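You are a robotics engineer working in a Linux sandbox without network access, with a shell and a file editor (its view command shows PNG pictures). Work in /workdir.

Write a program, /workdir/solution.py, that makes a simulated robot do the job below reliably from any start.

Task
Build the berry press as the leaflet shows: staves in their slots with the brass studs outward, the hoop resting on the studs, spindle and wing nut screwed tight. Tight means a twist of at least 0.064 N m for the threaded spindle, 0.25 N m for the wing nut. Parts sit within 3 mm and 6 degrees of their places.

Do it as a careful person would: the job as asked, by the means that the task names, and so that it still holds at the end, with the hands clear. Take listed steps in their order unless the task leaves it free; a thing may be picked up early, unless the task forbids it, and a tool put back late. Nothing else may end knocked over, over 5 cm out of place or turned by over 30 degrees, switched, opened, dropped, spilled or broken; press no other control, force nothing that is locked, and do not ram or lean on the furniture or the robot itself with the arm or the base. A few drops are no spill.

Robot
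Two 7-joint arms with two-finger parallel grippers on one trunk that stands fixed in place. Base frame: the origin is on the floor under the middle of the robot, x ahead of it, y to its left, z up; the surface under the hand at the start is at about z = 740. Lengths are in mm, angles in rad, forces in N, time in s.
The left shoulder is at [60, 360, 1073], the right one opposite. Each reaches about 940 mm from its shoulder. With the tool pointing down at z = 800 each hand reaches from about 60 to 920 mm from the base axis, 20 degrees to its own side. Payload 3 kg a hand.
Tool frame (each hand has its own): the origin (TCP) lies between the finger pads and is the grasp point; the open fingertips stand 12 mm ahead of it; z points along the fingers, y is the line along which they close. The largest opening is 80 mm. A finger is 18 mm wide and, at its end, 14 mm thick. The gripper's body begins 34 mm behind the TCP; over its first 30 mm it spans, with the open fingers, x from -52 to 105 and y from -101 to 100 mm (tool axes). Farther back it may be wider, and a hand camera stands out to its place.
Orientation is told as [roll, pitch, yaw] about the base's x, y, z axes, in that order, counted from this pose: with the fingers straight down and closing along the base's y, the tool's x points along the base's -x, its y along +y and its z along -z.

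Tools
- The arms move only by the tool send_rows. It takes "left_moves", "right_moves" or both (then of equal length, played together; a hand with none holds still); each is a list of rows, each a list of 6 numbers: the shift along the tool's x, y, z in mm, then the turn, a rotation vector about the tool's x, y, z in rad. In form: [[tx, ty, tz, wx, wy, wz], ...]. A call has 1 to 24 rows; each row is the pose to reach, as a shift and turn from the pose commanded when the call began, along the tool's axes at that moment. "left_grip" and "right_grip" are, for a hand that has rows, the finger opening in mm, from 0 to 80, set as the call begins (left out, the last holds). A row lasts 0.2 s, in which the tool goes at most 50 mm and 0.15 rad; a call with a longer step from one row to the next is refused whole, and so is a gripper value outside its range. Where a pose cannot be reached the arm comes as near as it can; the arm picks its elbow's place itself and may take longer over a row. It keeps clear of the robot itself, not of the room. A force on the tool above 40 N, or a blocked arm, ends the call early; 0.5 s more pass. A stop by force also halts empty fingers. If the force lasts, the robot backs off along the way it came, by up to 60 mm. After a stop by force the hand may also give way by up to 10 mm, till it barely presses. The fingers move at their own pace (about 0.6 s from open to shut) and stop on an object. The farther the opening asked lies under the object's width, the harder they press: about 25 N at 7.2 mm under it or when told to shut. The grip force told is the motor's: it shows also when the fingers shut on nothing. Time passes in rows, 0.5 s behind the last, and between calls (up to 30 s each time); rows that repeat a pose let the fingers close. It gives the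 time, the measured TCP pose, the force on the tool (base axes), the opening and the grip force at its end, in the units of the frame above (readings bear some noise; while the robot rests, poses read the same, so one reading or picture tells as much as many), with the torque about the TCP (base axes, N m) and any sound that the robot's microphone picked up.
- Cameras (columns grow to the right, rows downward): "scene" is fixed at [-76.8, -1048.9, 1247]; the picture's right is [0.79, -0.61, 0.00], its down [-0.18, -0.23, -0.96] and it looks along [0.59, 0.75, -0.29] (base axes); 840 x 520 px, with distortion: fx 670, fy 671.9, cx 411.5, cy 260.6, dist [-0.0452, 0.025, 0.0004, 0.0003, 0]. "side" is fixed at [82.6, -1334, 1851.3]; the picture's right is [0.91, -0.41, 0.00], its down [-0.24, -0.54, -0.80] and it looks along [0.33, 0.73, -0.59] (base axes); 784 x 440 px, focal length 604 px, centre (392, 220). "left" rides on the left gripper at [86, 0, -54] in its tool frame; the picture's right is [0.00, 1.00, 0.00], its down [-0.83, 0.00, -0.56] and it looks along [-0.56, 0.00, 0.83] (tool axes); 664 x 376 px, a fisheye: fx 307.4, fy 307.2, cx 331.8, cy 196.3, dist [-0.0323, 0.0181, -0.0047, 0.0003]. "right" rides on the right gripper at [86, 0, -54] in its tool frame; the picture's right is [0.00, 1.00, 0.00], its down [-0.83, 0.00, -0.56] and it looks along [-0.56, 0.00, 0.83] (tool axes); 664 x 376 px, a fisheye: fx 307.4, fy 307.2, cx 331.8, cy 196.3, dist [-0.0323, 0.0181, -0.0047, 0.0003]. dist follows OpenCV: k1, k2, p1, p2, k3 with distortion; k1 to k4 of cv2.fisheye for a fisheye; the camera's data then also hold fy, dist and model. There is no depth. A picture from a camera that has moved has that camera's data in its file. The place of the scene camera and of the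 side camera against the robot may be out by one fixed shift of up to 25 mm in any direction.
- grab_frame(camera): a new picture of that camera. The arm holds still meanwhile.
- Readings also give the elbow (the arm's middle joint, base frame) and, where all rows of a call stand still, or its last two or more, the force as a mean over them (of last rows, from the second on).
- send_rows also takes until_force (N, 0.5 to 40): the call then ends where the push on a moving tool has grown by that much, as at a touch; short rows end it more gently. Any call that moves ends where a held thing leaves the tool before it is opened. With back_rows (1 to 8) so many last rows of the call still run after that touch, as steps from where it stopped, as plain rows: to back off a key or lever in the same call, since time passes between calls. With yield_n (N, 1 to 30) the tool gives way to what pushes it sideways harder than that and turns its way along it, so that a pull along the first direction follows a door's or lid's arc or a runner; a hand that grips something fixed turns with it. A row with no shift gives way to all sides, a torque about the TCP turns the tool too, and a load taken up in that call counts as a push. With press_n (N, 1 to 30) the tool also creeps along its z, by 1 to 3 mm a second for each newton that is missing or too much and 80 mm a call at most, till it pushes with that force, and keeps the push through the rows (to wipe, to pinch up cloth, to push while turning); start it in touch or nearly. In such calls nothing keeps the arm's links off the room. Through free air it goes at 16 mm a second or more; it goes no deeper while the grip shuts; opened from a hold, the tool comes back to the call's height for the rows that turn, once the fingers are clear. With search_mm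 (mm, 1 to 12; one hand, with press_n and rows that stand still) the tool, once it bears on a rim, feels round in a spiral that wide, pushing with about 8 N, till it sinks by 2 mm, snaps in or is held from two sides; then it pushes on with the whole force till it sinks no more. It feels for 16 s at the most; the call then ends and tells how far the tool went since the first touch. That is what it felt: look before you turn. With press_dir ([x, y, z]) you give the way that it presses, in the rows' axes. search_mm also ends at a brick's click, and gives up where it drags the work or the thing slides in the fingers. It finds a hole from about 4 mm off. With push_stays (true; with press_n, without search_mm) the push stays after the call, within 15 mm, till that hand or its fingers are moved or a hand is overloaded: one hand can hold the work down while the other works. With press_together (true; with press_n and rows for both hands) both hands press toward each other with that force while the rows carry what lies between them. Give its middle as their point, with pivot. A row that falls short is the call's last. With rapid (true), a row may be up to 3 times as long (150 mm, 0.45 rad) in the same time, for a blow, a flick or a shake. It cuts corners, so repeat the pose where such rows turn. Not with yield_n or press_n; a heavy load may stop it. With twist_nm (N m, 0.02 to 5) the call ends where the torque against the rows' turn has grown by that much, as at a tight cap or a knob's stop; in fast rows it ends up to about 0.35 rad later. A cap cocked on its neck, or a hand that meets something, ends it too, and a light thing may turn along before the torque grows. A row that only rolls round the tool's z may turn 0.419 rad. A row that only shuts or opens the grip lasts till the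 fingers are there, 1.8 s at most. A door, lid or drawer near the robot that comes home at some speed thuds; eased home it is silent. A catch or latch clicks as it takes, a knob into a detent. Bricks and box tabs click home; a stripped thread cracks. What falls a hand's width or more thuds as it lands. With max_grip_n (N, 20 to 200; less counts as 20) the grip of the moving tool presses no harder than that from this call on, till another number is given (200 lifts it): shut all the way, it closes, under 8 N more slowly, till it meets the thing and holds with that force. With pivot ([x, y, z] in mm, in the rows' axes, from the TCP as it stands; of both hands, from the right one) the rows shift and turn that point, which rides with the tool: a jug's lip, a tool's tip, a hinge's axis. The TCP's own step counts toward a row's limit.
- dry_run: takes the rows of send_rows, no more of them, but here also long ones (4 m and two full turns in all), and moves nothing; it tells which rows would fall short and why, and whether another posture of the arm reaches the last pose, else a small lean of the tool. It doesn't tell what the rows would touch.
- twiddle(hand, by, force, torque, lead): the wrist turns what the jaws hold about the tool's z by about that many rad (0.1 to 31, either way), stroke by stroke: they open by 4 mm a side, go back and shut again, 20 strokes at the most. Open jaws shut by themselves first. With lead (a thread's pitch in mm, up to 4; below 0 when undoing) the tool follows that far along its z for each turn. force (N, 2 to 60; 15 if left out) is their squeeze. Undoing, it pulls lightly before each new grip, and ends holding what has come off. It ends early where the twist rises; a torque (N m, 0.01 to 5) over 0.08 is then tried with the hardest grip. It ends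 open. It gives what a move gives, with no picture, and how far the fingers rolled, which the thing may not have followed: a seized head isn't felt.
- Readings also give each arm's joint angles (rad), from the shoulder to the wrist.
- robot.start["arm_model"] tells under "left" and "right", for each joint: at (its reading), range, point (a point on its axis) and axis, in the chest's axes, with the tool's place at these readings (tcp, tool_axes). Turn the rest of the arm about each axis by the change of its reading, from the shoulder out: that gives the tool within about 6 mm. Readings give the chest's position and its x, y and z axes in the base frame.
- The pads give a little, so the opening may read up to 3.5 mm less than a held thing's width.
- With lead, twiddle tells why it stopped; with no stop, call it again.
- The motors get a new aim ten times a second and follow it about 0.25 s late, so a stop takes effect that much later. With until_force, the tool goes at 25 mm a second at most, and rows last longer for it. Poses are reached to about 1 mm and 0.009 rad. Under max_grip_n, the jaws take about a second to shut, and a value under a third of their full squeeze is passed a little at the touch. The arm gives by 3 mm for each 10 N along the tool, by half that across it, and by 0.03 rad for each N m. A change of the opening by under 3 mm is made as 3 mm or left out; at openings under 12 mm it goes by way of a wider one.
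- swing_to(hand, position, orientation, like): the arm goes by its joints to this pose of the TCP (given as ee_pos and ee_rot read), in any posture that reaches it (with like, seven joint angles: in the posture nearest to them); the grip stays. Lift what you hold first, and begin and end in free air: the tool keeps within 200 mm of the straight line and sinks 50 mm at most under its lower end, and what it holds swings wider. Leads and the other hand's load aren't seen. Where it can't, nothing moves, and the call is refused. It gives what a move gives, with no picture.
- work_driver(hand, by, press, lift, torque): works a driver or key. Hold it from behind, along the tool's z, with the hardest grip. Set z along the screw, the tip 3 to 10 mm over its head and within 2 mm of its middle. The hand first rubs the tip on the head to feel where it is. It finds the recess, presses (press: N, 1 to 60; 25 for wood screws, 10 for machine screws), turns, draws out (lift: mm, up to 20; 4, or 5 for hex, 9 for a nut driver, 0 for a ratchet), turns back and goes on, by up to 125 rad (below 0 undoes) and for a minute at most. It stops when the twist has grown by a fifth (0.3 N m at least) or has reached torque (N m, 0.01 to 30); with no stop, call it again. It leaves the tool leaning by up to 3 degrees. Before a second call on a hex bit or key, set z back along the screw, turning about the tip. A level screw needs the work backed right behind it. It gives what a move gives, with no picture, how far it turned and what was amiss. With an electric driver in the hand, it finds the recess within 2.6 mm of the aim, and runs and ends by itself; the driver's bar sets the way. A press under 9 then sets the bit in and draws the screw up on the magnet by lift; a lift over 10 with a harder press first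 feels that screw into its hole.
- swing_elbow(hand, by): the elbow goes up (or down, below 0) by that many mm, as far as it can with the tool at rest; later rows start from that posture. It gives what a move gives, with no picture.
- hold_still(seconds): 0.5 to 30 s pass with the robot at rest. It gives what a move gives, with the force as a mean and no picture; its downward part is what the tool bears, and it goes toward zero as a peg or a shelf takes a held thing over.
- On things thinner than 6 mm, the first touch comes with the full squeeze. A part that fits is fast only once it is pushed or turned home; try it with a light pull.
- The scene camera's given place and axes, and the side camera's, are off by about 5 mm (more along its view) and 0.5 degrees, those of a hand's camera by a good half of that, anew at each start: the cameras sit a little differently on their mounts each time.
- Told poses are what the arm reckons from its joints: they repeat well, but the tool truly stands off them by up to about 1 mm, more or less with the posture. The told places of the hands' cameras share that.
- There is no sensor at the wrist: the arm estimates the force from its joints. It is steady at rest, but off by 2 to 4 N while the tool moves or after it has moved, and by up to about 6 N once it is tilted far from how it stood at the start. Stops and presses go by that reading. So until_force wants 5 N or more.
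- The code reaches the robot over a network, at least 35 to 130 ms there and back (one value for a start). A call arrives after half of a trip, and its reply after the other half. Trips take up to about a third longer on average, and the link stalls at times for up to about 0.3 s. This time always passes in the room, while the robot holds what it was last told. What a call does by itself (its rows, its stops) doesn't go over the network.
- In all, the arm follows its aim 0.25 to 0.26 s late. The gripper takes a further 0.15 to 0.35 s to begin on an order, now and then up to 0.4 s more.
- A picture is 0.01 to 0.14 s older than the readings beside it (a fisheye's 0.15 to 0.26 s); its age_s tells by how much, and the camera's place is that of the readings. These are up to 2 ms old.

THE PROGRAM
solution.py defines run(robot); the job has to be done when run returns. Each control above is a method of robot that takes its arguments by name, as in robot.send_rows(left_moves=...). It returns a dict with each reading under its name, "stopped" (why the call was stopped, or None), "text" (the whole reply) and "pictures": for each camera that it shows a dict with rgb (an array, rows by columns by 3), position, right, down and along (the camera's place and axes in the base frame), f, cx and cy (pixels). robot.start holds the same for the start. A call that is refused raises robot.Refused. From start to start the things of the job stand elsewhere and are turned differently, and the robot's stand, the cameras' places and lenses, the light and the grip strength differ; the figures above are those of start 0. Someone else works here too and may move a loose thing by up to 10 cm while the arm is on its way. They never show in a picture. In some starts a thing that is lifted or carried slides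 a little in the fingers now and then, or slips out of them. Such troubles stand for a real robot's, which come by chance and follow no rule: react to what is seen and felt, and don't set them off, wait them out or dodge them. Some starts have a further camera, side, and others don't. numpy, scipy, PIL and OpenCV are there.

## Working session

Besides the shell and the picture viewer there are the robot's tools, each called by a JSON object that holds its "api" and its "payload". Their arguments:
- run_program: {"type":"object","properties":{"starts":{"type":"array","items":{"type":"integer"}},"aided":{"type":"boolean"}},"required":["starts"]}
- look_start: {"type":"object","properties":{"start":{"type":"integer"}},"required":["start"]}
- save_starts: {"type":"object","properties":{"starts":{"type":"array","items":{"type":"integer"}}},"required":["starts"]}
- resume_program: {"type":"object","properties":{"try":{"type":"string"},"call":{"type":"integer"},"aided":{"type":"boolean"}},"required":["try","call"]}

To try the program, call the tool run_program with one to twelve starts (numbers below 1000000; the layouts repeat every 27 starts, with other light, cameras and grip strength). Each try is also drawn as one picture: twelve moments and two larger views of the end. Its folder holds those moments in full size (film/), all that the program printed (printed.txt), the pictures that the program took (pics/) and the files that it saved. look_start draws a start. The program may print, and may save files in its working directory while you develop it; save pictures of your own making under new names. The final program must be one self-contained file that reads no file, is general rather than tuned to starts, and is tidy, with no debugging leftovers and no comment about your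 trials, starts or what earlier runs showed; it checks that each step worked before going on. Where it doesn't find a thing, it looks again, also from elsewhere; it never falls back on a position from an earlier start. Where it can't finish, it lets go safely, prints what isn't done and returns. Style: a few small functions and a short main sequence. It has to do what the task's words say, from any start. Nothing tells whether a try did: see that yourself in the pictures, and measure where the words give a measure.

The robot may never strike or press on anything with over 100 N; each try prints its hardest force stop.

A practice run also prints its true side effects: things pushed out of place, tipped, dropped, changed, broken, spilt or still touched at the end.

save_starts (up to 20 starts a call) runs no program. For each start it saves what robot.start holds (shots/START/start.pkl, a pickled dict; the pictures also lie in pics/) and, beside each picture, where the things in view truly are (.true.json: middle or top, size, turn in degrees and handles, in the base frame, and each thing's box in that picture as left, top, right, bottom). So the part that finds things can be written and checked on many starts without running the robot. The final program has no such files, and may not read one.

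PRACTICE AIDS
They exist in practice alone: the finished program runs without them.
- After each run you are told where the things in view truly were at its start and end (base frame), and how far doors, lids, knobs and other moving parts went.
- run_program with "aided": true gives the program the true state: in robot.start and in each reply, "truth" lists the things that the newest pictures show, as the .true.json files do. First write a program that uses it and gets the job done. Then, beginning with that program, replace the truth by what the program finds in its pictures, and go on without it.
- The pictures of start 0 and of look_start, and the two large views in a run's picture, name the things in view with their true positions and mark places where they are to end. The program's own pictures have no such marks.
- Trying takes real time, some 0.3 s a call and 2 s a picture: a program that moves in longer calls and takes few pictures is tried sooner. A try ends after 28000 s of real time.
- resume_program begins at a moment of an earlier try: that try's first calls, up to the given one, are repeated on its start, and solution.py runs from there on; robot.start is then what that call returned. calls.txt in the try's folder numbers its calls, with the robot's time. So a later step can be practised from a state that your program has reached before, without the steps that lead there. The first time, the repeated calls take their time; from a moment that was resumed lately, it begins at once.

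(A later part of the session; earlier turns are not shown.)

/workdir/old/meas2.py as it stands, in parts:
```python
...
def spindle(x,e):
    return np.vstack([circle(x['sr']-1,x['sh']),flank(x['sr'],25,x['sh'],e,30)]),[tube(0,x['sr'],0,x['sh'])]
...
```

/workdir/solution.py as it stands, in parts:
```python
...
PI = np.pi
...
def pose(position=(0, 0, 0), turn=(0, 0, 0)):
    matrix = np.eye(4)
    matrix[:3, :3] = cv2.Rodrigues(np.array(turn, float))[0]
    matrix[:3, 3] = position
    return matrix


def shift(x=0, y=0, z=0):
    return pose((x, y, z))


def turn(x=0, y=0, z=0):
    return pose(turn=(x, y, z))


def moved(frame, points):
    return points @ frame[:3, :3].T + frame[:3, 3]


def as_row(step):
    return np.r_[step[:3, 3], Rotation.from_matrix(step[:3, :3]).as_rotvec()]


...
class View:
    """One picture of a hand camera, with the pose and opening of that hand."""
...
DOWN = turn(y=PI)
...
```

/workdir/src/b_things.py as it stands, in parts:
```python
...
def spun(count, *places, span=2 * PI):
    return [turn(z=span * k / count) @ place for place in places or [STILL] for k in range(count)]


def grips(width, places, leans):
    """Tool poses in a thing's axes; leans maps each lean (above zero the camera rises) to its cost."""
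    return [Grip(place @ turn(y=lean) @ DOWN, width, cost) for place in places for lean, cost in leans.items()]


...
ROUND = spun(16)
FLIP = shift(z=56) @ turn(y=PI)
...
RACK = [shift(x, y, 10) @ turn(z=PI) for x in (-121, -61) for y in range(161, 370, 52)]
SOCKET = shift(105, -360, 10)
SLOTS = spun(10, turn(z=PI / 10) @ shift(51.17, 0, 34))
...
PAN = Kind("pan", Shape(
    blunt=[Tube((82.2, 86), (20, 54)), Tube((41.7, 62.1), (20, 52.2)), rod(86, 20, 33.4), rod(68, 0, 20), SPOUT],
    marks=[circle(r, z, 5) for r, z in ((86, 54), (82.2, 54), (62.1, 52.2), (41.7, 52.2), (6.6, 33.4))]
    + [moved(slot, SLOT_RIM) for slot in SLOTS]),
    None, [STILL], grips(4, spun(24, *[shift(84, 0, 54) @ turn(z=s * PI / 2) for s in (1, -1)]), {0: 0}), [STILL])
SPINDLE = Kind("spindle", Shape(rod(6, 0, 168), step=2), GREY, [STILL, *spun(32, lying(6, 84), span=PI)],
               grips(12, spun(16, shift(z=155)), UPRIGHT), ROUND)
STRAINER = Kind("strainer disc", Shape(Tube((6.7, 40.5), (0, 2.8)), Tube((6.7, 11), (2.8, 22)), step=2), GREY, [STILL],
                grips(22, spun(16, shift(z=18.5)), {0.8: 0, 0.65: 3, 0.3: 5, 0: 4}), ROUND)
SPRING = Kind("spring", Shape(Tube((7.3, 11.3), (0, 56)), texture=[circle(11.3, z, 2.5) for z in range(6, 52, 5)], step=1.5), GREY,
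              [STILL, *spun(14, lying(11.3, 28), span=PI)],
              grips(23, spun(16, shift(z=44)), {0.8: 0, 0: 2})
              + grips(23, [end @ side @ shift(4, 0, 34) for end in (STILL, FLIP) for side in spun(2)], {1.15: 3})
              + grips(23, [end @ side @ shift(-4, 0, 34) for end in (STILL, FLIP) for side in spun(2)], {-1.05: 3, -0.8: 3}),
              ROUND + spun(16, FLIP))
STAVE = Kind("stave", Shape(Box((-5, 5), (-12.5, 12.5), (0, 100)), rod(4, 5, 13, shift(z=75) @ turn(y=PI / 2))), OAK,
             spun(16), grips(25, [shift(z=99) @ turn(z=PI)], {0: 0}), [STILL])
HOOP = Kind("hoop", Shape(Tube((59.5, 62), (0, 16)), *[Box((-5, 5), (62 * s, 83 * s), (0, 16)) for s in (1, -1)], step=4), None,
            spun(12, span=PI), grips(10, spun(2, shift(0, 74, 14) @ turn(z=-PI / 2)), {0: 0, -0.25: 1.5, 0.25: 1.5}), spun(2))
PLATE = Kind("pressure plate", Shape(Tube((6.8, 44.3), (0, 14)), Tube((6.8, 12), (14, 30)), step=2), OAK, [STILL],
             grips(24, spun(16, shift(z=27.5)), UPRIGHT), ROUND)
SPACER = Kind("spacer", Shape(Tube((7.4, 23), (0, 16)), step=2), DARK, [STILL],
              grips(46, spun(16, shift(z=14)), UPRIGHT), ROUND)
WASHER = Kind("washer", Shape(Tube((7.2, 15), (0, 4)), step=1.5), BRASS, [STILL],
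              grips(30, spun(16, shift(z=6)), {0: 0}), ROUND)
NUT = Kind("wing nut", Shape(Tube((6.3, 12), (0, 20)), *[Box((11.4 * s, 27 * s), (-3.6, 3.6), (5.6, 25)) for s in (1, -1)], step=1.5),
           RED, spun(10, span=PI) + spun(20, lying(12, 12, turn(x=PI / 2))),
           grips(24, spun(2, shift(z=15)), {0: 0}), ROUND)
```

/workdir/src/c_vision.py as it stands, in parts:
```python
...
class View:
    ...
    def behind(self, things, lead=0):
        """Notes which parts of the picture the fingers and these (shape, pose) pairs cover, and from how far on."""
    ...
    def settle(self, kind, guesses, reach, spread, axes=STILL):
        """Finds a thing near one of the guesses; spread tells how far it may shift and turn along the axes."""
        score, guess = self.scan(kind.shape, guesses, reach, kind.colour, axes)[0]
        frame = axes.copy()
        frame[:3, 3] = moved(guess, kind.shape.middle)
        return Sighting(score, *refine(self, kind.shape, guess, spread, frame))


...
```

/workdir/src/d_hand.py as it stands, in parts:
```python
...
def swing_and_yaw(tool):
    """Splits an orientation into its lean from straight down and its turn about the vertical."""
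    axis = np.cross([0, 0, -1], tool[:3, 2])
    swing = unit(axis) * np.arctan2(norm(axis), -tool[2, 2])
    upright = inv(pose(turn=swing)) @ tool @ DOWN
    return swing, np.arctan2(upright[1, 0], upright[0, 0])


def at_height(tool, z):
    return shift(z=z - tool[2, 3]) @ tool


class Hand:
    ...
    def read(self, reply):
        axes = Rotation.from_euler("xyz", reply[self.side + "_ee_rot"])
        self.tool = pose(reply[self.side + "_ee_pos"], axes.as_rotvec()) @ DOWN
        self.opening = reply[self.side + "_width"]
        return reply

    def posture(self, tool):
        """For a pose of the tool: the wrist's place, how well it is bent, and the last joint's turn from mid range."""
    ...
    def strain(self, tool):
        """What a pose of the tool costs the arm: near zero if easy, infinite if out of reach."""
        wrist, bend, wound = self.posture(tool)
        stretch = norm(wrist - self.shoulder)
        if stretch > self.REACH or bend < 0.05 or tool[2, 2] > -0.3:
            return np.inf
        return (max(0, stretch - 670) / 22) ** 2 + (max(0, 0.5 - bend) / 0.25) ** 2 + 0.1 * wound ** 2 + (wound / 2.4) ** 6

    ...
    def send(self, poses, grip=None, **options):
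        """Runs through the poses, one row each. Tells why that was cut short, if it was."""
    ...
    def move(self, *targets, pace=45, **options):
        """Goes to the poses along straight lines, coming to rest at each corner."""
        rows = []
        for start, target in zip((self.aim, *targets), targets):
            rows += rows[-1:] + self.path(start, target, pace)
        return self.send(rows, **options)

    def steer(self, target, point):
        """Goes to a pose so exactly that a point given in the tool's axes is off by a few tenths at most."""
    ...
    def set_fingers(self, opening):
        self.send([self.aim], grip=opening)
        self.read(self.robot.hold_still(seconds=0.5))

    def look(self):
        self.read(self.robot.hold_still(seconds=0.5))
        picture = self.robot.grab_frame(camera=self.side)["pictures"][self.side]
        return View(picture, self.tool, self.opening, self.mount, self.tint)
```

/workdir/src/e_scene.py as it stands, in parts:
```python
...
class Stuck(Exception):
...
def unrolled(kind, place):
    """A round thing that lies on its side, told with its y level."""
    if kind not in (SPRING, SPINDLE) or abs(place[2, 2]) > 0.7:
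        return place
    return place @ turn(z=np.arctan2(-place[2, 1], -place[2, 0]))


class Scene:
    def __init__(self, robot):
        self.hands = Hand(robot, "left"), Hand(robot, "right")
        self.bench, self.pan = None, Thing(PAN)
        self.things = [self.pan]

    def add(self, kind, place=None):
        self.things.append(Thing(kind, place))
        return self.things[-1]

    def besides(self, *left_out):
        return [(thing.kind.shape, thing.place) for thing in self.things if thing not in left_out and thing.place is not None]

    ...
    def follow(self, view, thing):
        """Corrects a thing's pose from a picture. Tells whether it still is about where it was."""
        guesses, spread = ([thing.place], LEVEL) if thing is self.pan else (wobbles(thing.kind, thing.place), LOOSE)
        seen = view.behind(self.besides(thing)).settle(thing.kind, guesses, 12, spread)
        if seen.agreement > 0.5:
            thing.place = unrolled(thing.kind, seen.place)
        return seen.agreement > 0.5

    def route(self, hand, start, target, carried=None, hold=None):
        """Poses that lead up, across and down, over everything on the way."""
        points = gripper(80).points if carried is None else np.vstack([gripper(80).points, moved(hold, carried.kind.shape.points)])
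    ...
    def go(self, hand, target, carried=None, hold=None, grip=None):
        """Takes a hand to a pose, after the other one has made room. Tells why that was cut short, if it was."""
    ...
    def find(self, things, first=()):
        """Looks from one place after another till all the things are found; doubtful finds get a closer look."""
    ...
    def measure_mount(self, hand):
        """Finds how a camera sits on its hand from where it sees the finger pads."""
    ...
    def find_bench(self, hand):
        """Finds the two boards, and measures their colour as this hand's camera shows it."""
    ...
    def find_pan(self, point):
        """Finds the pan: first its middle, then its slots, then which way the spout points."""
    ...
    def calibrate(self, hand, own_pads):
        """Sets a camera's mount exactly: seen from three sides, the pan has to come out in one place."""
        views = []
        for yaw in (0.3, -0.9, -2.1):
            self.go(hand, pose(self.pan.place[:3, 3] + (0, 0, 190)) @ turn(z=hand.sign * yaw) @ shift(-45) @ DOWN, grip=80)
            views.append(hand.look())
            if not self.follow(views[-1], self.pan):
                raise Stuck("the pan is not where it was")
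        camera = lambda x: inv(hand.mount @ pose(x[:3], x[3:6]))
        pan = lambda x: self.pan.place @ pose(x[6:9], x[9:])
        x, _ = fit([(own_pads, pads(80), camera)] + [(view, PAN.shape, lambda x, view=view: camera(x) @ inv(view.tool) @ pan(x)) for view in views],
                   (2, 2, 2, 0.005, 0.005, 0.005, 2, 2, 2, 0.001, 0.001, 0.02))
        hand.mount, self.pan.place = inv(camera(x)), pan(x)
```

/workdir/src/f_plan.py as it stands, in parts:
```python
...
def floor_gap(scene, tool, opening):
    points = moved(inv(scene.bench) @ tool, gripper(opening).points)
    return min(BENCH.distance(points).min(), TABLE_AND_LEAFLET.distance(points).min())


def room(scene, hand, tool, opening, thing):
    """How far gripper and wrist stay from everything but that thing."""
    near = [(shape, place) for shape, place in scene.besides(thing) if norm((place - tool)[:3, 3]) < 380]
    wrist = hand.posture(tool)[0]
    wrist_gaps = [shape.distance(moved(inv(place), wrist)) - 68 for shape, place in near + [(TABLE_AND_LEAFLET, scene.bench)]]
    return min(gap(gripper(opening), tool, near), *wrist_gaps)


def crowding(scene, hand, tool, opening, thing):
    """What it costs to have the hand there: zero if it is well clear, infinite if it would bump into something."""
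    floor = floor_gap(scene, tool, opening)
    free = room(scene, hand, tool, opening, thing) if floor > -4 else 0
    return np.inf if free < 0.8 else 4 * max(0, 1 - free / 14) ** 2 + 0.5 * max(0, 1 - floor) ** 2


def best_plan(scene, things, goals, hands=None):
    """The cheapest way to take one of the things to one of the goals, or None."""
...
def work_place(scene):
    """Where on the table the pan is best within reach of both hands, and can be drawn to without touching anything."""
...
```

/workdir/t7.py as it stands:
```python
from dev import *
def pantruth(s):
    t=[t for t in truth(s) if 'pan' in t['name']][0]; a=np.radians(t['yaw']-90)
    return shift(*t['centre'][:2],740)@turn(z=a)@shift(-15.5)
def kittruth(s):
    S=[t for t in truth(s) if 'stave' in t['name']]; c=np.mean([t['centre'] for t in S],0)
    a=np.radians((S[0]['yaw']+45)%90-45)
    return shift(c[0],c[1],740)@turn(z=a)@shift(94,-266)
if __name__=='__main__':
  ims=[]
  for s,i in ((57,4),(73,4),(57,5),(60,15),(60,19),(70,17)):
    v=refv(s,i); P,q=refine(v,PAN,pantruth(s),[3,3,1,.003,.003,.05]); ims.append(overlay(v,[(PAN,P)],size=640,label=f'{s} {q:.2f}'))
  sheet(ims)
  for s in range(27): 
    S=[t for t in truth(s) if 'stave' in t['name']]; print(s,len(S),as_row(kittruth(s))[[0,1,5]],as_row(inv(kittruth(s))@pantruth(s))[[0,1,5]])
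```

```bash
cd /workdir; python3 - <<'E'
s=open('/workdir/src/b_things.py').read()
s=s.replace('''              + grips(23, [end @ side @ shift(-4, 0, 34) for end in (STILL, FLIP) for side in spun(2)], {-1.05: 3, -0.8: 3}),''','''              + grips(23, [end @ side @ shift(-4, 0, 34) for end in (STILL, FLIP) for side in spun(2)], {-1.05: 3, -0.8: 3})
              + grips(23, [end @ side @ shift(-4, 0, 20) for end in (STILL, FLIP) for side in spun(2)], {-0.8: 5}),''')
open('/workdir/src/b_things.py','w').write(s)
s=open('/workdir/src/e_scene.py').read()
s=s.replace('''        if seen.agreement > 0.5:
            thing.place = unrolled(thing.kind, seen.place)
        return seen.agreement > 0.5
''','''        if seen.agreement > 0.5:
            for fitted in self.fitted if thing is self.pan else ():
                fitted.place = seen.place @ inv(thing.place) @ fitted.place
            thing.place = unrolled(thing.kind, seen.place)
        return seen.agreement > 0.5
''').replace("        self.things = [self.pan]\n","        self.things, self.fitted = [self.pan], []\n")
open('/workdir/src/e_scene.py','w').write(s)
s=open('/workdir/src/d_hand.py').read()
s=s.replace('''        self.send([self.aim], grip=opening)
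        self.read(self.robot.hold_still(seconds=0.5))
''','''        self.send([self.aim], grip=opening)

    def holds(self, width):
        return -4.5 < self.opening - width < 3
''')
open('/workdir/src/d_hand.py','w').write(s)
E
cat > src/g_work.py <<'E'
# ---------------------------------------------------------------- taking and fitting

Seat = collections.namedtuple("Seat", "place entry")


def differ(first, second, distance, angle):
    step = as_row(inv(first) @ second)
    return norm(step[:3]) > distance or norm(step[3:]) > angle


def take(scene, things, goals):
    """Grips one of the things in a way that suits one of the goals. Gives the plan and the thing's pose in the hand."""
    for _ in range(8):
        plan = best_plan(scene, things, goals)
        if plan is None:
            raise Stuck(f"no hand can get at the {things[0].kind.name}")
        _, hand, thing, grip, _ = plan
        opening, expected = grip.width + PLAY, thing.place @ grip.tool
        scene.go(hand, expected @ HOVER, grip=opening)
        if not scene.follow(hand.look(), thing):
            scene.find([thing], [expected[:3, 3]])
            continue
        tool = thing.place @ grip.tool
        if differ(expected, tool, 10, 0.25) or hand.strain(tool) + crowding(scene, hand, tool, opening, thing) == np.inf:
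            continue
        tool = shift(z=max(0, 1 - floor_gap(scene, tool, opening))) @ tool
        if not (hand.move(tool @ shift(z=-25)) or hand.move(tool, until_force=10)):
            hold = inv(hand.tool) @ thing.place
            hand.set_fingers(0)
            if hand.holds(grip.width):
                return plan, hold
            hand.set_fingers(opening)
        hand.move(tool @ HOVER)
    raise Stuck(f"the {things[0].kind.name} cannot be gripped")


def hold_seen(scene, view, thing, hold):
    """How the thing sits between the fingers now, or None if it is not there."""
    view.behind(scene.besides(thing))
    axes, spread = view.tool @ turn(x=PI / 2), (2, 2, 1, 0.02, 0.02, 0.06)
    same = view.settle(thing.kind, [view.tool @ hold], 1, spread, axes)
    slid = view.settle(thing.kind, [view.tool @ turn(y=angle) @ hold for angle in np.arange(-0.6, 0.61, 0.03)], 14, spread, axes)
    seen = slid if slid.agreement > same.agreement + 0.06 else same
    return inv(view.tool) @ seen.place if seen.agreement > 0.4 else None


def lowest(scene, hand, thing, opening, tool_at, height):
    """How near to its place the hand can bring a thing before it would touch the press."""
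    while height > 0:
        step = max(0.5, min(height, room(scene, hand, tool_at(height), opening, thing) - 1.5))
        if room(scene, hand, tool_at(height - step), opening, thing) < 1.5:
            break
        height -= step
    return height


def lower(scene, plan, hold, seat):
    """Sets the held thing on its guide and takes it down as far as the hand can follow. Tells whether it went on."""
    _, hand, thing, grip, goal = plan
    twin = inv(scene.pan.place @ shift(z=seat.entry - SINK) @ seat.place) @ goal
    tool_at = lambda height: scene.pan.place @ shift(z=height) @ seat.place @ twin @ inv(hold)
    for _ in range(6):
        scene.go(hand, tool_at(seat.entry + 15), thing, hold)
        if not hand.holds(grip.width):
            return False
        view = hand.look()
        hold = hold_seen(scene, view, thing, hold)
        if hold is None:
            raise Stuck(f"the {thing.kind.name} does not show between the fingers")
        thing.place = view.tool @ hold
        if not scene.follow(view, scene.pan):
            raise Stuck("the pan is not where it was")
        if differ(view.tool, tool_at(seat.entry + 15), 6, 0.08):
            continue
        hand.steer(tool_at(seat.entry + 3), hold[:3, 3])
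        depth = seat.entry + 3 - lowest(scene, hand, thing, grip.width + PLAY, tool_at, seat.entry)
        hand.move(shift(z=-depth) @ hand.aim, until_force=8)
        thing.place = hand.tool @ hold
        if hand.tool[2, 3] < tool_at(seat.entry - 2.5)[2, 3]:
            return True
    raise Stuck(f"the {thing.kind.name} does not go on")


def inspect(scene, hand, thing, seat):
    """Looks at the press from above. Tells whether the thing sits in its place, and notes where it is."""
    target = scene.pan.place @ seat.place
    tool = shift(*target[:2, 3], scene.pan.place[2, 3] + 240) @ turn(z=swing_and_yaw(hand.aim)[1]) @ DOWN
    hand.move(at_height(hand.aim, max(tool[2, 3], hand.aim[2, 3])), tool)
    view = hand.look()
    scene.follow(view, scene.pan)
    target = scene.pan.place @ seat.place
    target = min((target @ twin for twin in thing.kind.twins), key=lambda place: norm((place - thing.place)[:3, :3]))
    guesses = [shift(z=height) @ target for height in np.arange(-2, seat.entry + 8, 2)]
    seen = view.behind(scene.besides(thing)).settle(thing.kind, guesses, 1, (0.7, 0.7, 3, 0.02, 0.02, 0.04))
    if seen.agreement < 0.45:
        scene.find([thing], [target[:3, 3]])
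        return False
    thing.place = seen.place
    return not differ(target, seen.place, 3, 0.09)


def fit_part(scene, things, seat):
    """Takes one of the things and puts it in its place in the press."""
    for _ in range(5):
        goal = scene.pan.place @ shift(z=seat.entry - SINK) @ seat.place
        plan, hold = take(scene, things, [goal @ twin for twin in things[0].kind.twins])
        went_on = lower(scene, plan, hold, seat)
        plan.hand.set_fingers(plan.grip.width + PLAY)
        if not went_on:
            scene.find([plan.thing])
        elif inspect(scene, plan.hand, plan.thing, seat):
            scene.fitted.append(plan.thing)
            return plan.thing
        things = [plan.thing]
    raise Stuck(f"the {things[0].kind.name} does not stay in its place")


def draw_pan_near(scene):
    """The pan stands too far off to work on: slides it toward the robot by its rim."""
    goal = work_place(scene)
    for _ in range(3):
        if norm((goal - scene.pan.place)[:2, 3]) < 15:
            return
        plan, hold = take(scene, [scene.pan], [goal])
        plan.hand.move(pose((goal - scene.pan.place)[:3, 3] * (1, 1, 0)) @ plan.hand.aim, pace=12)
        scene.pan.place = plan.hand.tool @ hold
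        plan.hand.set_fingers(plan.grip.width + PLAY)
        scene.find_pan(scene.pan.place[:3, 3])
    raise Stuck("the pan cannot be drawn within reach")


def screw_spindle(scene, spindle):
    """Turns the spindle, which stands in the pan's hole, till it is tight."""
    hand = min(scene.hands, key=lambda hand: norm(scene.pan.place[:3, 3] - hand.shoulder))
    top = pose(moved(spindle.place, np.array([0, 0, 155])))
    tool = min((top @ twist @ DOWN for twist in ROUND), key=hand.strain)
    scene.go(hand, tool @ shift(z=-30), grip=30)
    hand.steer(tool @ shift(z=-22), np.zeros(3))
    hand.move(hand.aim @ shift(z=22), until_force=10)
    for _ in range(4):
        reply = hand.read(hand.robot.twiddle(hand=hand.side, by=31, force=30, lead=LEAD, torque=0.1))
        hand.aim = hand.tool
        if reply["stopped"]:
            break
    hand.set_fingers(30)
    if not (reply["stopped"] and inspect(scene, hand, spindle, Seat(shift(z=21.6), 12))):
        raise Stuck("the spindle is not screwed home")


SINK = 4
LEAD = 1.75
TOP = 189.6


def on_spindle(height):
    return Seat(shift(z=height), TOP - height)


def survey(scene):
    """Finds the boards, the pan and all the parts."""
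    for hand in scene.hands:
        hand.move(at_height(hand.aim, hand.home[2, 3]), hand.home, grip=80)
    pads_seen = [scene.measure_mount(hand) for hand in scene.hands]
    for hand in scene.hands:
        scene.find_bench(hand)
        hand.move(hand.home)
    scene.add(SPINDLE, scene.bench @ SOCKET)
    for place in RACK:
        scene.add(STAVE, scene.bench @ place)
    scene.find_pan(moved(scene.bench, np.array([80, 0, 0])))
    scene.find([scene.add(kind) for kind in (PLATE, STRAINER, SPACER, SPACER, WASHER, NUT, SPRING, HOOP)])
    return pads_seen


def build(scene):
    pads_seen = survey(scene)
    loose = lambda kind: [thing for thing in scene.things if thing.kind is kind and thing not in scene.fitted]
    draw_pan_near(scene)
    for hand, view in zip(scene.hands, pads_seen):
        scene.calibrate(hand, view)
    screw_spindle(scene, fit_part(scene, loose(SPINDLE), Seat(shift(z=29.3), 4.1)))
    fit_part(scene, loose(STRAINER), on_spindle(33.4))
    fit_part(scene, loose(SPRING), on_spindle(55.4))
    for slot in sorted(SLOTS, key=lambda slot: -norm((scene.pan.place @ slot)[:3, 3] - scene.hands[0].shoulder)):
        fit_part(scene, loose(STAVE), Seat(slot, 18.2))
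    fit_part(scene, loose(HOOP), Seat(shift(z=113), 21))
    fit_part(scene, loose(PLATE), on_spindle(111.4))
    fit_part(scene, loose(SPACER), on_spindle(141.4))
    fit_part(scene, loose(SPACER), on_spindle(157.4))
    fit_part(scene, loose(WASHER), on_spindle(173.4))
    fit_part(scene, loose(NUT), on_spindle(TOP - 4))


def run(robot):
    scene = Scene(robot)
    try:
        build(scene)
    except Stuck as trouble:
        print("Not finished:", trouble)
E
cat > hooks.py <<'E'


# ---- development hooks
import pickle as _pk, time as _time
np.set_printoptions(precision=2, suppress=True, linewidth=200)
_n = [0]; _calls = [0]; _T = [0]; _S = [None]
def _p(*a): print(f'[{_calls[0]} {_T[0]:.0f}s]', *a, flush=True)
def _r(T): return None if T is None else np.round(as_row(T) * [1, 1, 1, 57.3, 57.3, 57.3], 1)
_init = View.__init__
def _vinit(self, picture, tool, opening, mount, tint):
    _init(self, picture, tool, opening, mount, tint); _n[0] += 1; self.n = _n[0]; sc = _S[0]
    _pk.dump(dict(picture={k: (cv2.imencode('.png', v)[1] if k == 'rgb' else v) for k, v in picture.items()}, tool=tool, opening=opening, mount=mount, tint=tint,
                  bench=sc.bench, things=[(t.kind.name, t.place, t in sc.fitted) for t in sc.things]), open('view%03d.pkl' % _n[0], 'wb'))
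View.__init__ = _vinit
_settle = View.settle
def _vsettle(self, kind, guesses, reach, *a, **k):
    s = _settle(self, kind, guesses, reach, *a, **k)
    if reach != 7:
        g = guesses[0] if len(guesses) < 2 or kind is not PAN and reach == 12 else guesses[len(guesses) // 2] if reach == 14 else guesses[1] if reach == 1 else guesses[0]
        _p('   v%d' % self.n, kind.name, 'r%d' % reach, '%.2f %.2f' % s[:2], np.round(s.place[:3, 3], 1), 'd', _r(inv(g) @ s.place))
        _pk.dump((self.n, kind.name, s.place, s.agreement, reach), open('fits.pkl', 'ab'))
    return s
View.settle = _vsettle
def _wrap(owner, name, show):
    old = owner[name] if isinstance(owner, dict) else getattr(owner, name)
    def new(*a, **k):
        out = old(*a, **k); text = show(out, *a, **k)
        if text: _p(text)
        return out
    owner.__setitem__(name, new) if isinstance(owner, dict) else setattr(owner, name, new)
_wrap(Scene, 'search', lambda s, sc, v, t: f'  search v{v.n} {t.kind.name} {s.score:.2f} {s.agreement:.2f} {_r(s.place)}' if s.score > .4 else None)
_wrap(Scene, 'measure_mount', lambda v, sc, h: f'mount {h.side} {_r(h.mount)}')
_wrap(Scene, 'calibrate', lambda o, sc, h, v: f'calibrated {h.side} {_r(inv(v.camera) @ v.tool @ h.mount)} pan {_r(sc.pan.place)}')
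_wrap(Scene, 'find_bench', lambda o, sc, h: f'bench {_r(sc.bench)} tint {h.tint}')
_wrap(Scene, 'find_pan', lambda o, sc, *a: f'pan {_r(sc.pan.place)}')
_wrap(Hand, 'steer', lambda o, h, t, p: f'  steer miss {moved(t, p) - moved(h.tool, p)} rot {_r(inv(t) @ h.tool)[3:]}')
_wrap(globals(), 'best_plan', lambda p, sc, things, *a, **k: f'plan {things[0].kind.name} ' + (f'{p.hand.side} cost {p.cost:.1f} at {np.round(p.thing.place[:3, 3])} lean {norm(swing_and_yaw(p.thing.place @ p.grip.tool)[0]):.2f}>{norm(swing_and_yaw(p.goal @ p.grip.tool)[0]):.2f} wound {p.hand.posture(p.thing.place @ p.grip.tool)[2]:.1f}>{p.hand.posture(p.goal @ p.grip.tool)[2]:.1f}' if p else 'NONE'))
_wrap(globals(), 'take', lambda o, *a, **k: f'  took, opening {o[0].hand.opening} off {_r(o[1] @ o[0].grip.tool)}')
_wrap(globals(), 'lowest', lambda o, *a, **k: f'  lowest {o:.1f} of {a[-1]:.1f}')
_wrap(globals(), 'lower', lambda o, sc, plan, hold, seat: f'  lowered {o} height {(plan.thing.place - sc.pan.place @ seat.place)[2, 3]:.1f}')
_wrap(globals(), 'inspect', lambda o, sc, h, t, seat: f'INSPECT {t.kind.name} {o} {_r(inv(sc.pan.place @ seat.place) @ t.place)}')
class _Robot:
    def __init__(s, robot): s.robot, s.start, s.Refused = robot, robot.start, robot.Refused
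    def __getattr__(s, name):
        def call(**k):
            out = getattr(s.robot, name)(**k); _calls[0] += 1; _T[0] = out.get('t', _T[0])
            if out.get('stopped') or 'short' in out['text'] or 'sound' in out['text'] or name == 'twiddle':
                side = 'left' if 'left_moves' in k or k.get('hand') == 'left' else 'right'
                _p('  !', name, out.get('stopped'), out.get(side + '_ee_pos'), out.get(side + '_force'), out.get(side + '_width'), {a: b for a, b in out.items() if a not in ('text', 'pictures', 'stopped', 't', 'truth') and not a.startswith(('left_', 'right_', 'chest'))})
            return out
        return call
_sinit = Scene.__init__
def _scinit(self, robot): _sinit(self, _Robot(robot)); _S[0] = self
Scene.__init__ = _scinit
E
cat > build.sh <<'E'
#!/bin/bash
# build.sh [final] : joins src/*.py (+ hooks.py and extra files) into solution.py
cd /workdir
if [ "$1" = final ]; then cat src/*.py > solution.py; else cat src/*.py hooks.py "$@" > solution.py; fi
python3 -c "import solution" && wc -l solution.py
E
chmod +x build.sh; ./build.sh; python3 t14.py 16
```

```text
990 solution.py
16 [-115.   36.] | pan r0.3/0.0 | spindle r1.1/0.25 | disc r0.9/0.8 | spring NONE | r5.9 l9.4 l5.3 l9.2 l5.0 l6.2 l4.9 l3.8 l4.9 l4.0 | hoop l0.8/0.0 | plate r0.1/0.0 | spacer r1.1/0.25 | washer r0.1/0.0 2s
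```

{"api": "run_program", "payload": {"starts": [66]}}

```text
start 66: the program ran to its end; ended at 139 s after 81 calls; force stops 1, the hardest at 40 N; side effects: none; picture: runs/017_start66/film.png
truly, at the start (base frame, mm): berry press pan middle [795.0, 39.0, 767.0], turned -85.0 degrees; oak stave middle [614.0, 419.0, 800.0], turned -90.0 degrees; oak stave middle [614.0, 367.0, 800.0], turned -90.0 degrees; oak stave middle [614.0, 315.0, 800.0], turned -90.0 degrees; oak stave middle [614.0, 263.0, 800.0], turned -90.0 degrees; oak stave middle [614.0, 211.0, 800.0], turned -90.0 degrees; oak stave middle [674.0, 419.0, 800.0], turned -90.0 degrees; oak stave middle [674.0, 367.0, 800.0], turned -90.0 degrees; oak stave middle [674.0, 315.0, 800.0], turned -90.0 degrees; oak stave middle [674.0, 263.0, 800.0], turned -90.0 degrees; oak stave middle [674.0, 211.0, 800.0], turned -90.0 degrees; steel hoop middle [800.0, 315.0, 758.0], turned -90.0 degrees; strainer disc middle [835.0, -130.0, 761.0], turned -90.0 degrees; return spring middle [750.0, -315.0, 778.0], turned -90.0 degrees; pressure plate middle [715.0, -132.0, 765.0], turned -90.0 degrees; dark spacer middle [798.0, -376.0, 753.0], turned 103.0 degrees
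truly, at the end (base frame, mm): berry press pan middle [795.0, 39.0, 767.0], turned -85.0 degrees; oak stave middle [614.0, 419.0, 800.0], turned -90.0 degrees; oak stave middle [614.0, 367.0, 800.0], turned -90.0 degrees; oak stave middle [614.0, 315.0, 800.0], turned -90.0 degrees; oak stave middle [614.0, 263.0, 800.0], turned -90.0 degrees; oak stave middle [614.0, 211.0, 800.0], turned -90.0 degrees; oak stave middle [674.0, 419.0, 800.0], turned -90.0 degrees; oak stave middle [674.0, 367.0, 800.0], turned -90.0 degrees; oak stave middle [674.0, 315.0, 800.0], turned -90.0 degrees; oak stave middle [674.0, 263.0, 800.0], turned -90.0 degrees; oak stave middle [674.0, 211.0, 800.0], turned -90.0 degrees; steel hoop middle [800.0, 315.0, 758.0], turned -90.0 degrees; strainer disc middle [835.0, -130.0, 761.0], turned -90.0 degrees; return spring middle [750.0, -315.0, 778.0], turned -90.0 degrees; pressure plate middle [715.0, -132.0, 765.0], turned -90.0 degrees; dark spacer middle [798.0, -376.0, 753.0], turned 103.0 degrees
opped in row 1 (left hand): the force on the tool changed by as much as was asked; the commanded pose now lies on the row's line, as far along as the tool got [732.9, 12.0, 805.3] [-3.3, 0.4, 0.5] 18.0 {"left joints allow a turn about the tool's z of": [3.142, -2.967], 'stopped in row 1 (left hand)': "the force on the tool changed by as much as was asked; the commanded pose now lies on the row's line, as far along as the tool got"}
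[63 121s] plan pan left cost 0.0 at [812.  41. 741.] lean 0.00>0.00 wound 0.0>0.2
[66 123s]    v14 pan r12 0.76 0.94 [811.8  41.2 741.1] d [-0.1 -0.1  0.1 -0.   0.   0. ]
[68 126s]   ! send_rows stopped in row 1 (left hand): the force on the tool passed its limit at 40 N (the readings are from after the stop); the commanded pose is now the measured one [732.4, 12.3, 804.9] [-1.5, 1.7, 1.4] 18.0 {"left joints allow a turn about the tool's z of": [3.142, -2.967], 'stops so far': '1, the hardest at 40 N', 'stopped in row 1 (left hand)': 'the force on the tool passed its limit at 40 N (the readings are from after the stop); the commanded pose is now the measured one'}
[69 127s] plan pan left cost 0.0 at [812.  41. 741.] lean 0.00>0.00 wound 0.0>0.2
[72 129s]    v15 pan r12 0.75 0.94 [811.6  41.3 741.1] d [ 0.2 -0.1 -0.  -0.   0.  -0. ]
[74 132s]   ! send_rows stopped in row 1 (left hand): the force on the tool changed by as much as was asked; the commanded pose now lies on the row's line, as far along as the tool got [733.0, 12.5, 805.0] [-1.1, 0.9, 0.9] 18.0 {"left joints allow a turn about the tool's z of": [3.142, -2.967], 'stops so far': '1, the hardest at 40 N', 'stopped in row 1 (left hand)': "the force on the tool changed by as much as was asked; the commanded pose now lies on the row's line, as far along as the tool got"}
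[75 133s] plan pan left cost 0.0 at [812.  41. 741.] lean 0.00>0.00 wound 0.0>0.2
[78 135s]    v16 pan r12 0.76 0.95 [811.8  41.2 741.2] d [-0.2  0.2  0.1 -0.   0.   0. ]
[80 138s]   ! send_rows stopped in row 1 (left hand): the force on the tool changed by as much as was asked; the commanded pose now lies on the row's line, as far along as the tool got [732.5, 12.7, 805.2] [-1.5, -0.1, 1.1] 18.0 {"left joints allow a turn about the tool's z of": [3.142, -2.967], 'stops so far': '1, the hardest at 40 N', 'stopped in row 1 (left hand)': "the force on the tool changed by as much as was asked; the commanded pose now lies on the row's line, as far along as the tool got"}
Not finished: the pan cannot be gripped
```

```bash
cd /workdir; cut -c1-220 runs/017_start66/printed.txt | head -60; grep -n "ee_pos\|move\|grip" runs/006_start27/solution.py | tail -20; grep -n "open\|grip" base.py | head
```

```text
[4 6s] mount left [ 85.5  -3.2 -56.3 -26.7 -26.8  86.9]
[6 8s] mount right [ 84.5  -1.6 -52.1 -26.7 -26.9  87.1]
[9 12s] bench [740.   50.4 740.1   0.1   0.1   0.3] tint [1.45 1.   0.4 ]
[13 23s] bench [739.4  48.9 739.5  -0.2   0.1  -0.2] tint [1.62 1.   0.39]
[18 34s]    v5 pan r4 0.80 0.98 [811.2  41.1 739.9] d [ 1.8 -0.8  0.5  0.   0.   5.1]
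[18 34s] pan [ 811.2   41.1  739.9   -0.1   -0.3 -175.1]
[23 44s]   search v6 pressure plate 0.76 0.88 [ 715.3 -133.8  749.9   -0.3   -0.1   -0.6]
[23 44s]   search v6 strainer disc 0.70 0.78 [ 834.8 -132.4  749.7   -0.1   -0.9   -0. ]
[23 44s]   search v6 spacer 0.68 0.83 [ 593.1 -115.3  749.5   -1.     0.4   -2. ]
[23 44s]   search v6 spacer 0.63 0.85 [ 799.9 -377.6  743.9   13.3    0.2   -0. ]
[23 44s]   search v6 washer 0.73 0.83 [ 640.7 -313.   767.2   -3.5    7.3   -0.8]
[23 44s]   search v6 wing nut 0.63 0.77 [ 603.7 -249.1  750.8   -0.7   -0.7   98.4]
[23 44s]   search v6 spring 0.60 0.81 [ 752.  -318.2  749.3   -1.1   -1.8    0.4]
[32 82s]   search v8 hoop 0.62 0.67 [800.5 316.6 749.8   0.3   0.5   0.8]
[32 82s] plan pan left cost 0.2 at [811.  41. 740.] lean 0.00>0.00 wound 0.0>0.2
[36 94s]    v9 pan r12 0.73 0.93 [811.4  41.  741.1] d [-0.2  0.1  1.2 -0.1  0.   0. ]
[38 97s]   ! send_rows stopped in row 1 (left hand): the force on the tool changed by as much as was asked; the commanded pose now lies on the row's line, as far along as the tool got [732.8, 13.3, 805.2] [-0.2, 0.9, -0.
[39 98s] plan pan left cost 0.0 at [811.  41. 741.] lean 0.00>0.00 wound 0.0>0.2
[42 100s]    v10 pan r12 0.76 0.93 [811.7  41.3 740.9] d [-0.4 -0.3 -0.2 -0.1  0.  -0. ]
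[44 103s]   ! send_rows stopped in row 1 (left hand): the force on the tool changed by as much as was asked; the commanded pose now lies on the row's line, as far along as the tool got [732.7, 12.3, 805.0] [-0.5, 0.1, -0
[45 104s] plan pan left cost 0.0 at [812.  41. 741.] lean 0.00>0.00 wound 0.0>0.2
[48 106s]    v11 pan r12 0.76 0.94 [811.7  41.1 741. ] d [ 0.1  0.2  0.1 -0.1  0.   0. ]
[50 109s]   ! send_rows stopped in row 1 (left hand): the force on the tool changed by as much as was asked; the commanded pose now lies on the row's line, as far along as the tool got [732.5, 12.6, 805.1] [-2.2, 2.0, 0.
[51 110s] plan pan left cost 0.0 at [812.  41. 741.] lean 0.00>0.00 wound 0.0>0.2
[54 112s]    v12 pan r12 0.76 0.94 [811.7  41.1 741.1] d [-0.1  0.   0.2 -0.   0.   0.1]
[56 115s]   ! send_rows stopped in row 1 (left hand): the force on the tool changed by as much as was asked; the commanded pose now lies on the row's line, as far along as the tool got [732.6, 12.8, 805.2] [-2.3, 0.3, -0
[57 116s] plan pan left cost 0.0 at [812.  41. 741.] lean 0.00>0.00 wound 0.0>0.2
[60 118s]    v13 pan r12 0.76 0.94 [811.8  41.1 741. ] d [-0.  -0.  -0.1 -0.   0.  -0. ]
[62 120s]   ! send_rows stopped in row 1 (left hand): the force on the tool changed by as much as was asked; the commanded pose now lies on the row's line, as far along as the tool got [732.9, 12.0, 805.3] [-3.3, 0.4, 0.
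[63 121s] plan pan left cost 0.0 at [812.  41. 741.] lean 0.00>0.00 wound 0.0>0.2
[66 123s]    v14 pan r12 0.76 0.94 [811.8  41.2 741.1] d [-0.1 -0.1  0.1 -0.   0.   0. ]
[68 126s]   ! send_rows stopped in row 1 (left hand): the force on the tool passed its limit at 40 N (the readings are from after the stop); the commanded pose is now the measured one [732.4, 12.3, 804.9] [-1.5, 1.7, 1.4
[69 127s] plan pan left cost 0.0 at [812.  41. 741.] lean 0.00>0.00 wound 0.0>0.2
[72 129s]    v15 pan r12 0.75 0.94 [811.6  41.3 741.1] d [ 0.2 -0.1 -0.  -0.   0.  -0. ]
[74 132s]   ! send_rows stopped in row 1 (left hand): the force on the tool changed by as much as was asked; the commanded pose now lies on the row's line, as far along as the tool got [733.0, 12.5, 805.0] [-1.1, 0.9, 0.
[75 133s] plan pan left cost 0.0 at [812.  41. 741.] lean 0.00>0.00 wound 0.0>0.2
[78 135s]    v16 pan r12 0.76 0.95 [811.8  41.2 741.2] d [-0.2  0.2  0.1 -0.   0.   0. ]
[80 138s]   ! send_rows stopped in row 1 (left hand): the force on the tool changed by as much as was asked; the commanded pose now lies on the row's line, as far along as the tool got [732.5, 12.7, 805.2] [-1.5, -0.1, 1
Not finished: the pan cannot be gripped
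12:    def p(s): return np.array(s.last[s.side + '_ee_pos'], float)
21:    def rows(s, rows, grip=None, **kw):
22:        a = {s.side + '_moves': [[float(v) for v in r] for r in rows]}
23:        if grip is not None: a[s.side + '_grip'] = float(grip)
25:    def go(s, p=None, R=None, step=40., turn=0.13, grip=None, **kw):
31:            rep = s.rows([np.r_[d, w] * k / n for k in range(1, min(n, 24) + 1)], grip, **kw)
51:        R.go([560, -150, 1000], oriy(yaw), grip=g); R.go([560, -150, 1000], oriy(yaw))
57:    R.go(p + [0, 0, 830], Rm, grip=12); rep = R.go(p + [0, 0, 830], Rm); say('above', R, rep); R.pic('p0')
59:    rep = R.rows([[0] * 6], grip=0); say('grip', R, rep); R.pic('p1')
67:    rep = R.rows([[0] * 6], grip=12); say('open', R, rep)
21:    def rows(s, rows, grip=None, **kw):
23:        if grip is not None: a[s.side + '_grip'] = float(grip)
25:    def go(s, p=None, R=None, step=40., turn=0.13, grip=None, **kw):
31:            rep = s.rows([np.r_[d, w] * k / n for k in range(1, min(n, 24) + 1)], grip, **kw)
36:        if name: pickle.dump(dict(p, tcp=s.p, R=s.R, w=s.w), open(name + '.pkl', 'wb'))
```

```bash
cd /workdir && cat build.sh && wc -l src/*.py hooks.py
```

```text
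#!/bin/bash
# build.sh [final] : joins src/*.py (+ hooks.py and extra files) into solution.py
cd /workdir
if [ "$1" = final ]; then cat src/*.py > solution.py; else cat src/*.py hooks.py "$@" > solution.py; fi
python3 -c "import solution" && wc -l solution.py
  134 src/a_geometry.py
   92 src/b_things.py
  155 src/c_vision.py
  103 src/d_hand.py
  179 src/e_scene.py
   74 src/f_plan.py
  199 src/g_work.py
   54 hooks.py
  990 total
```

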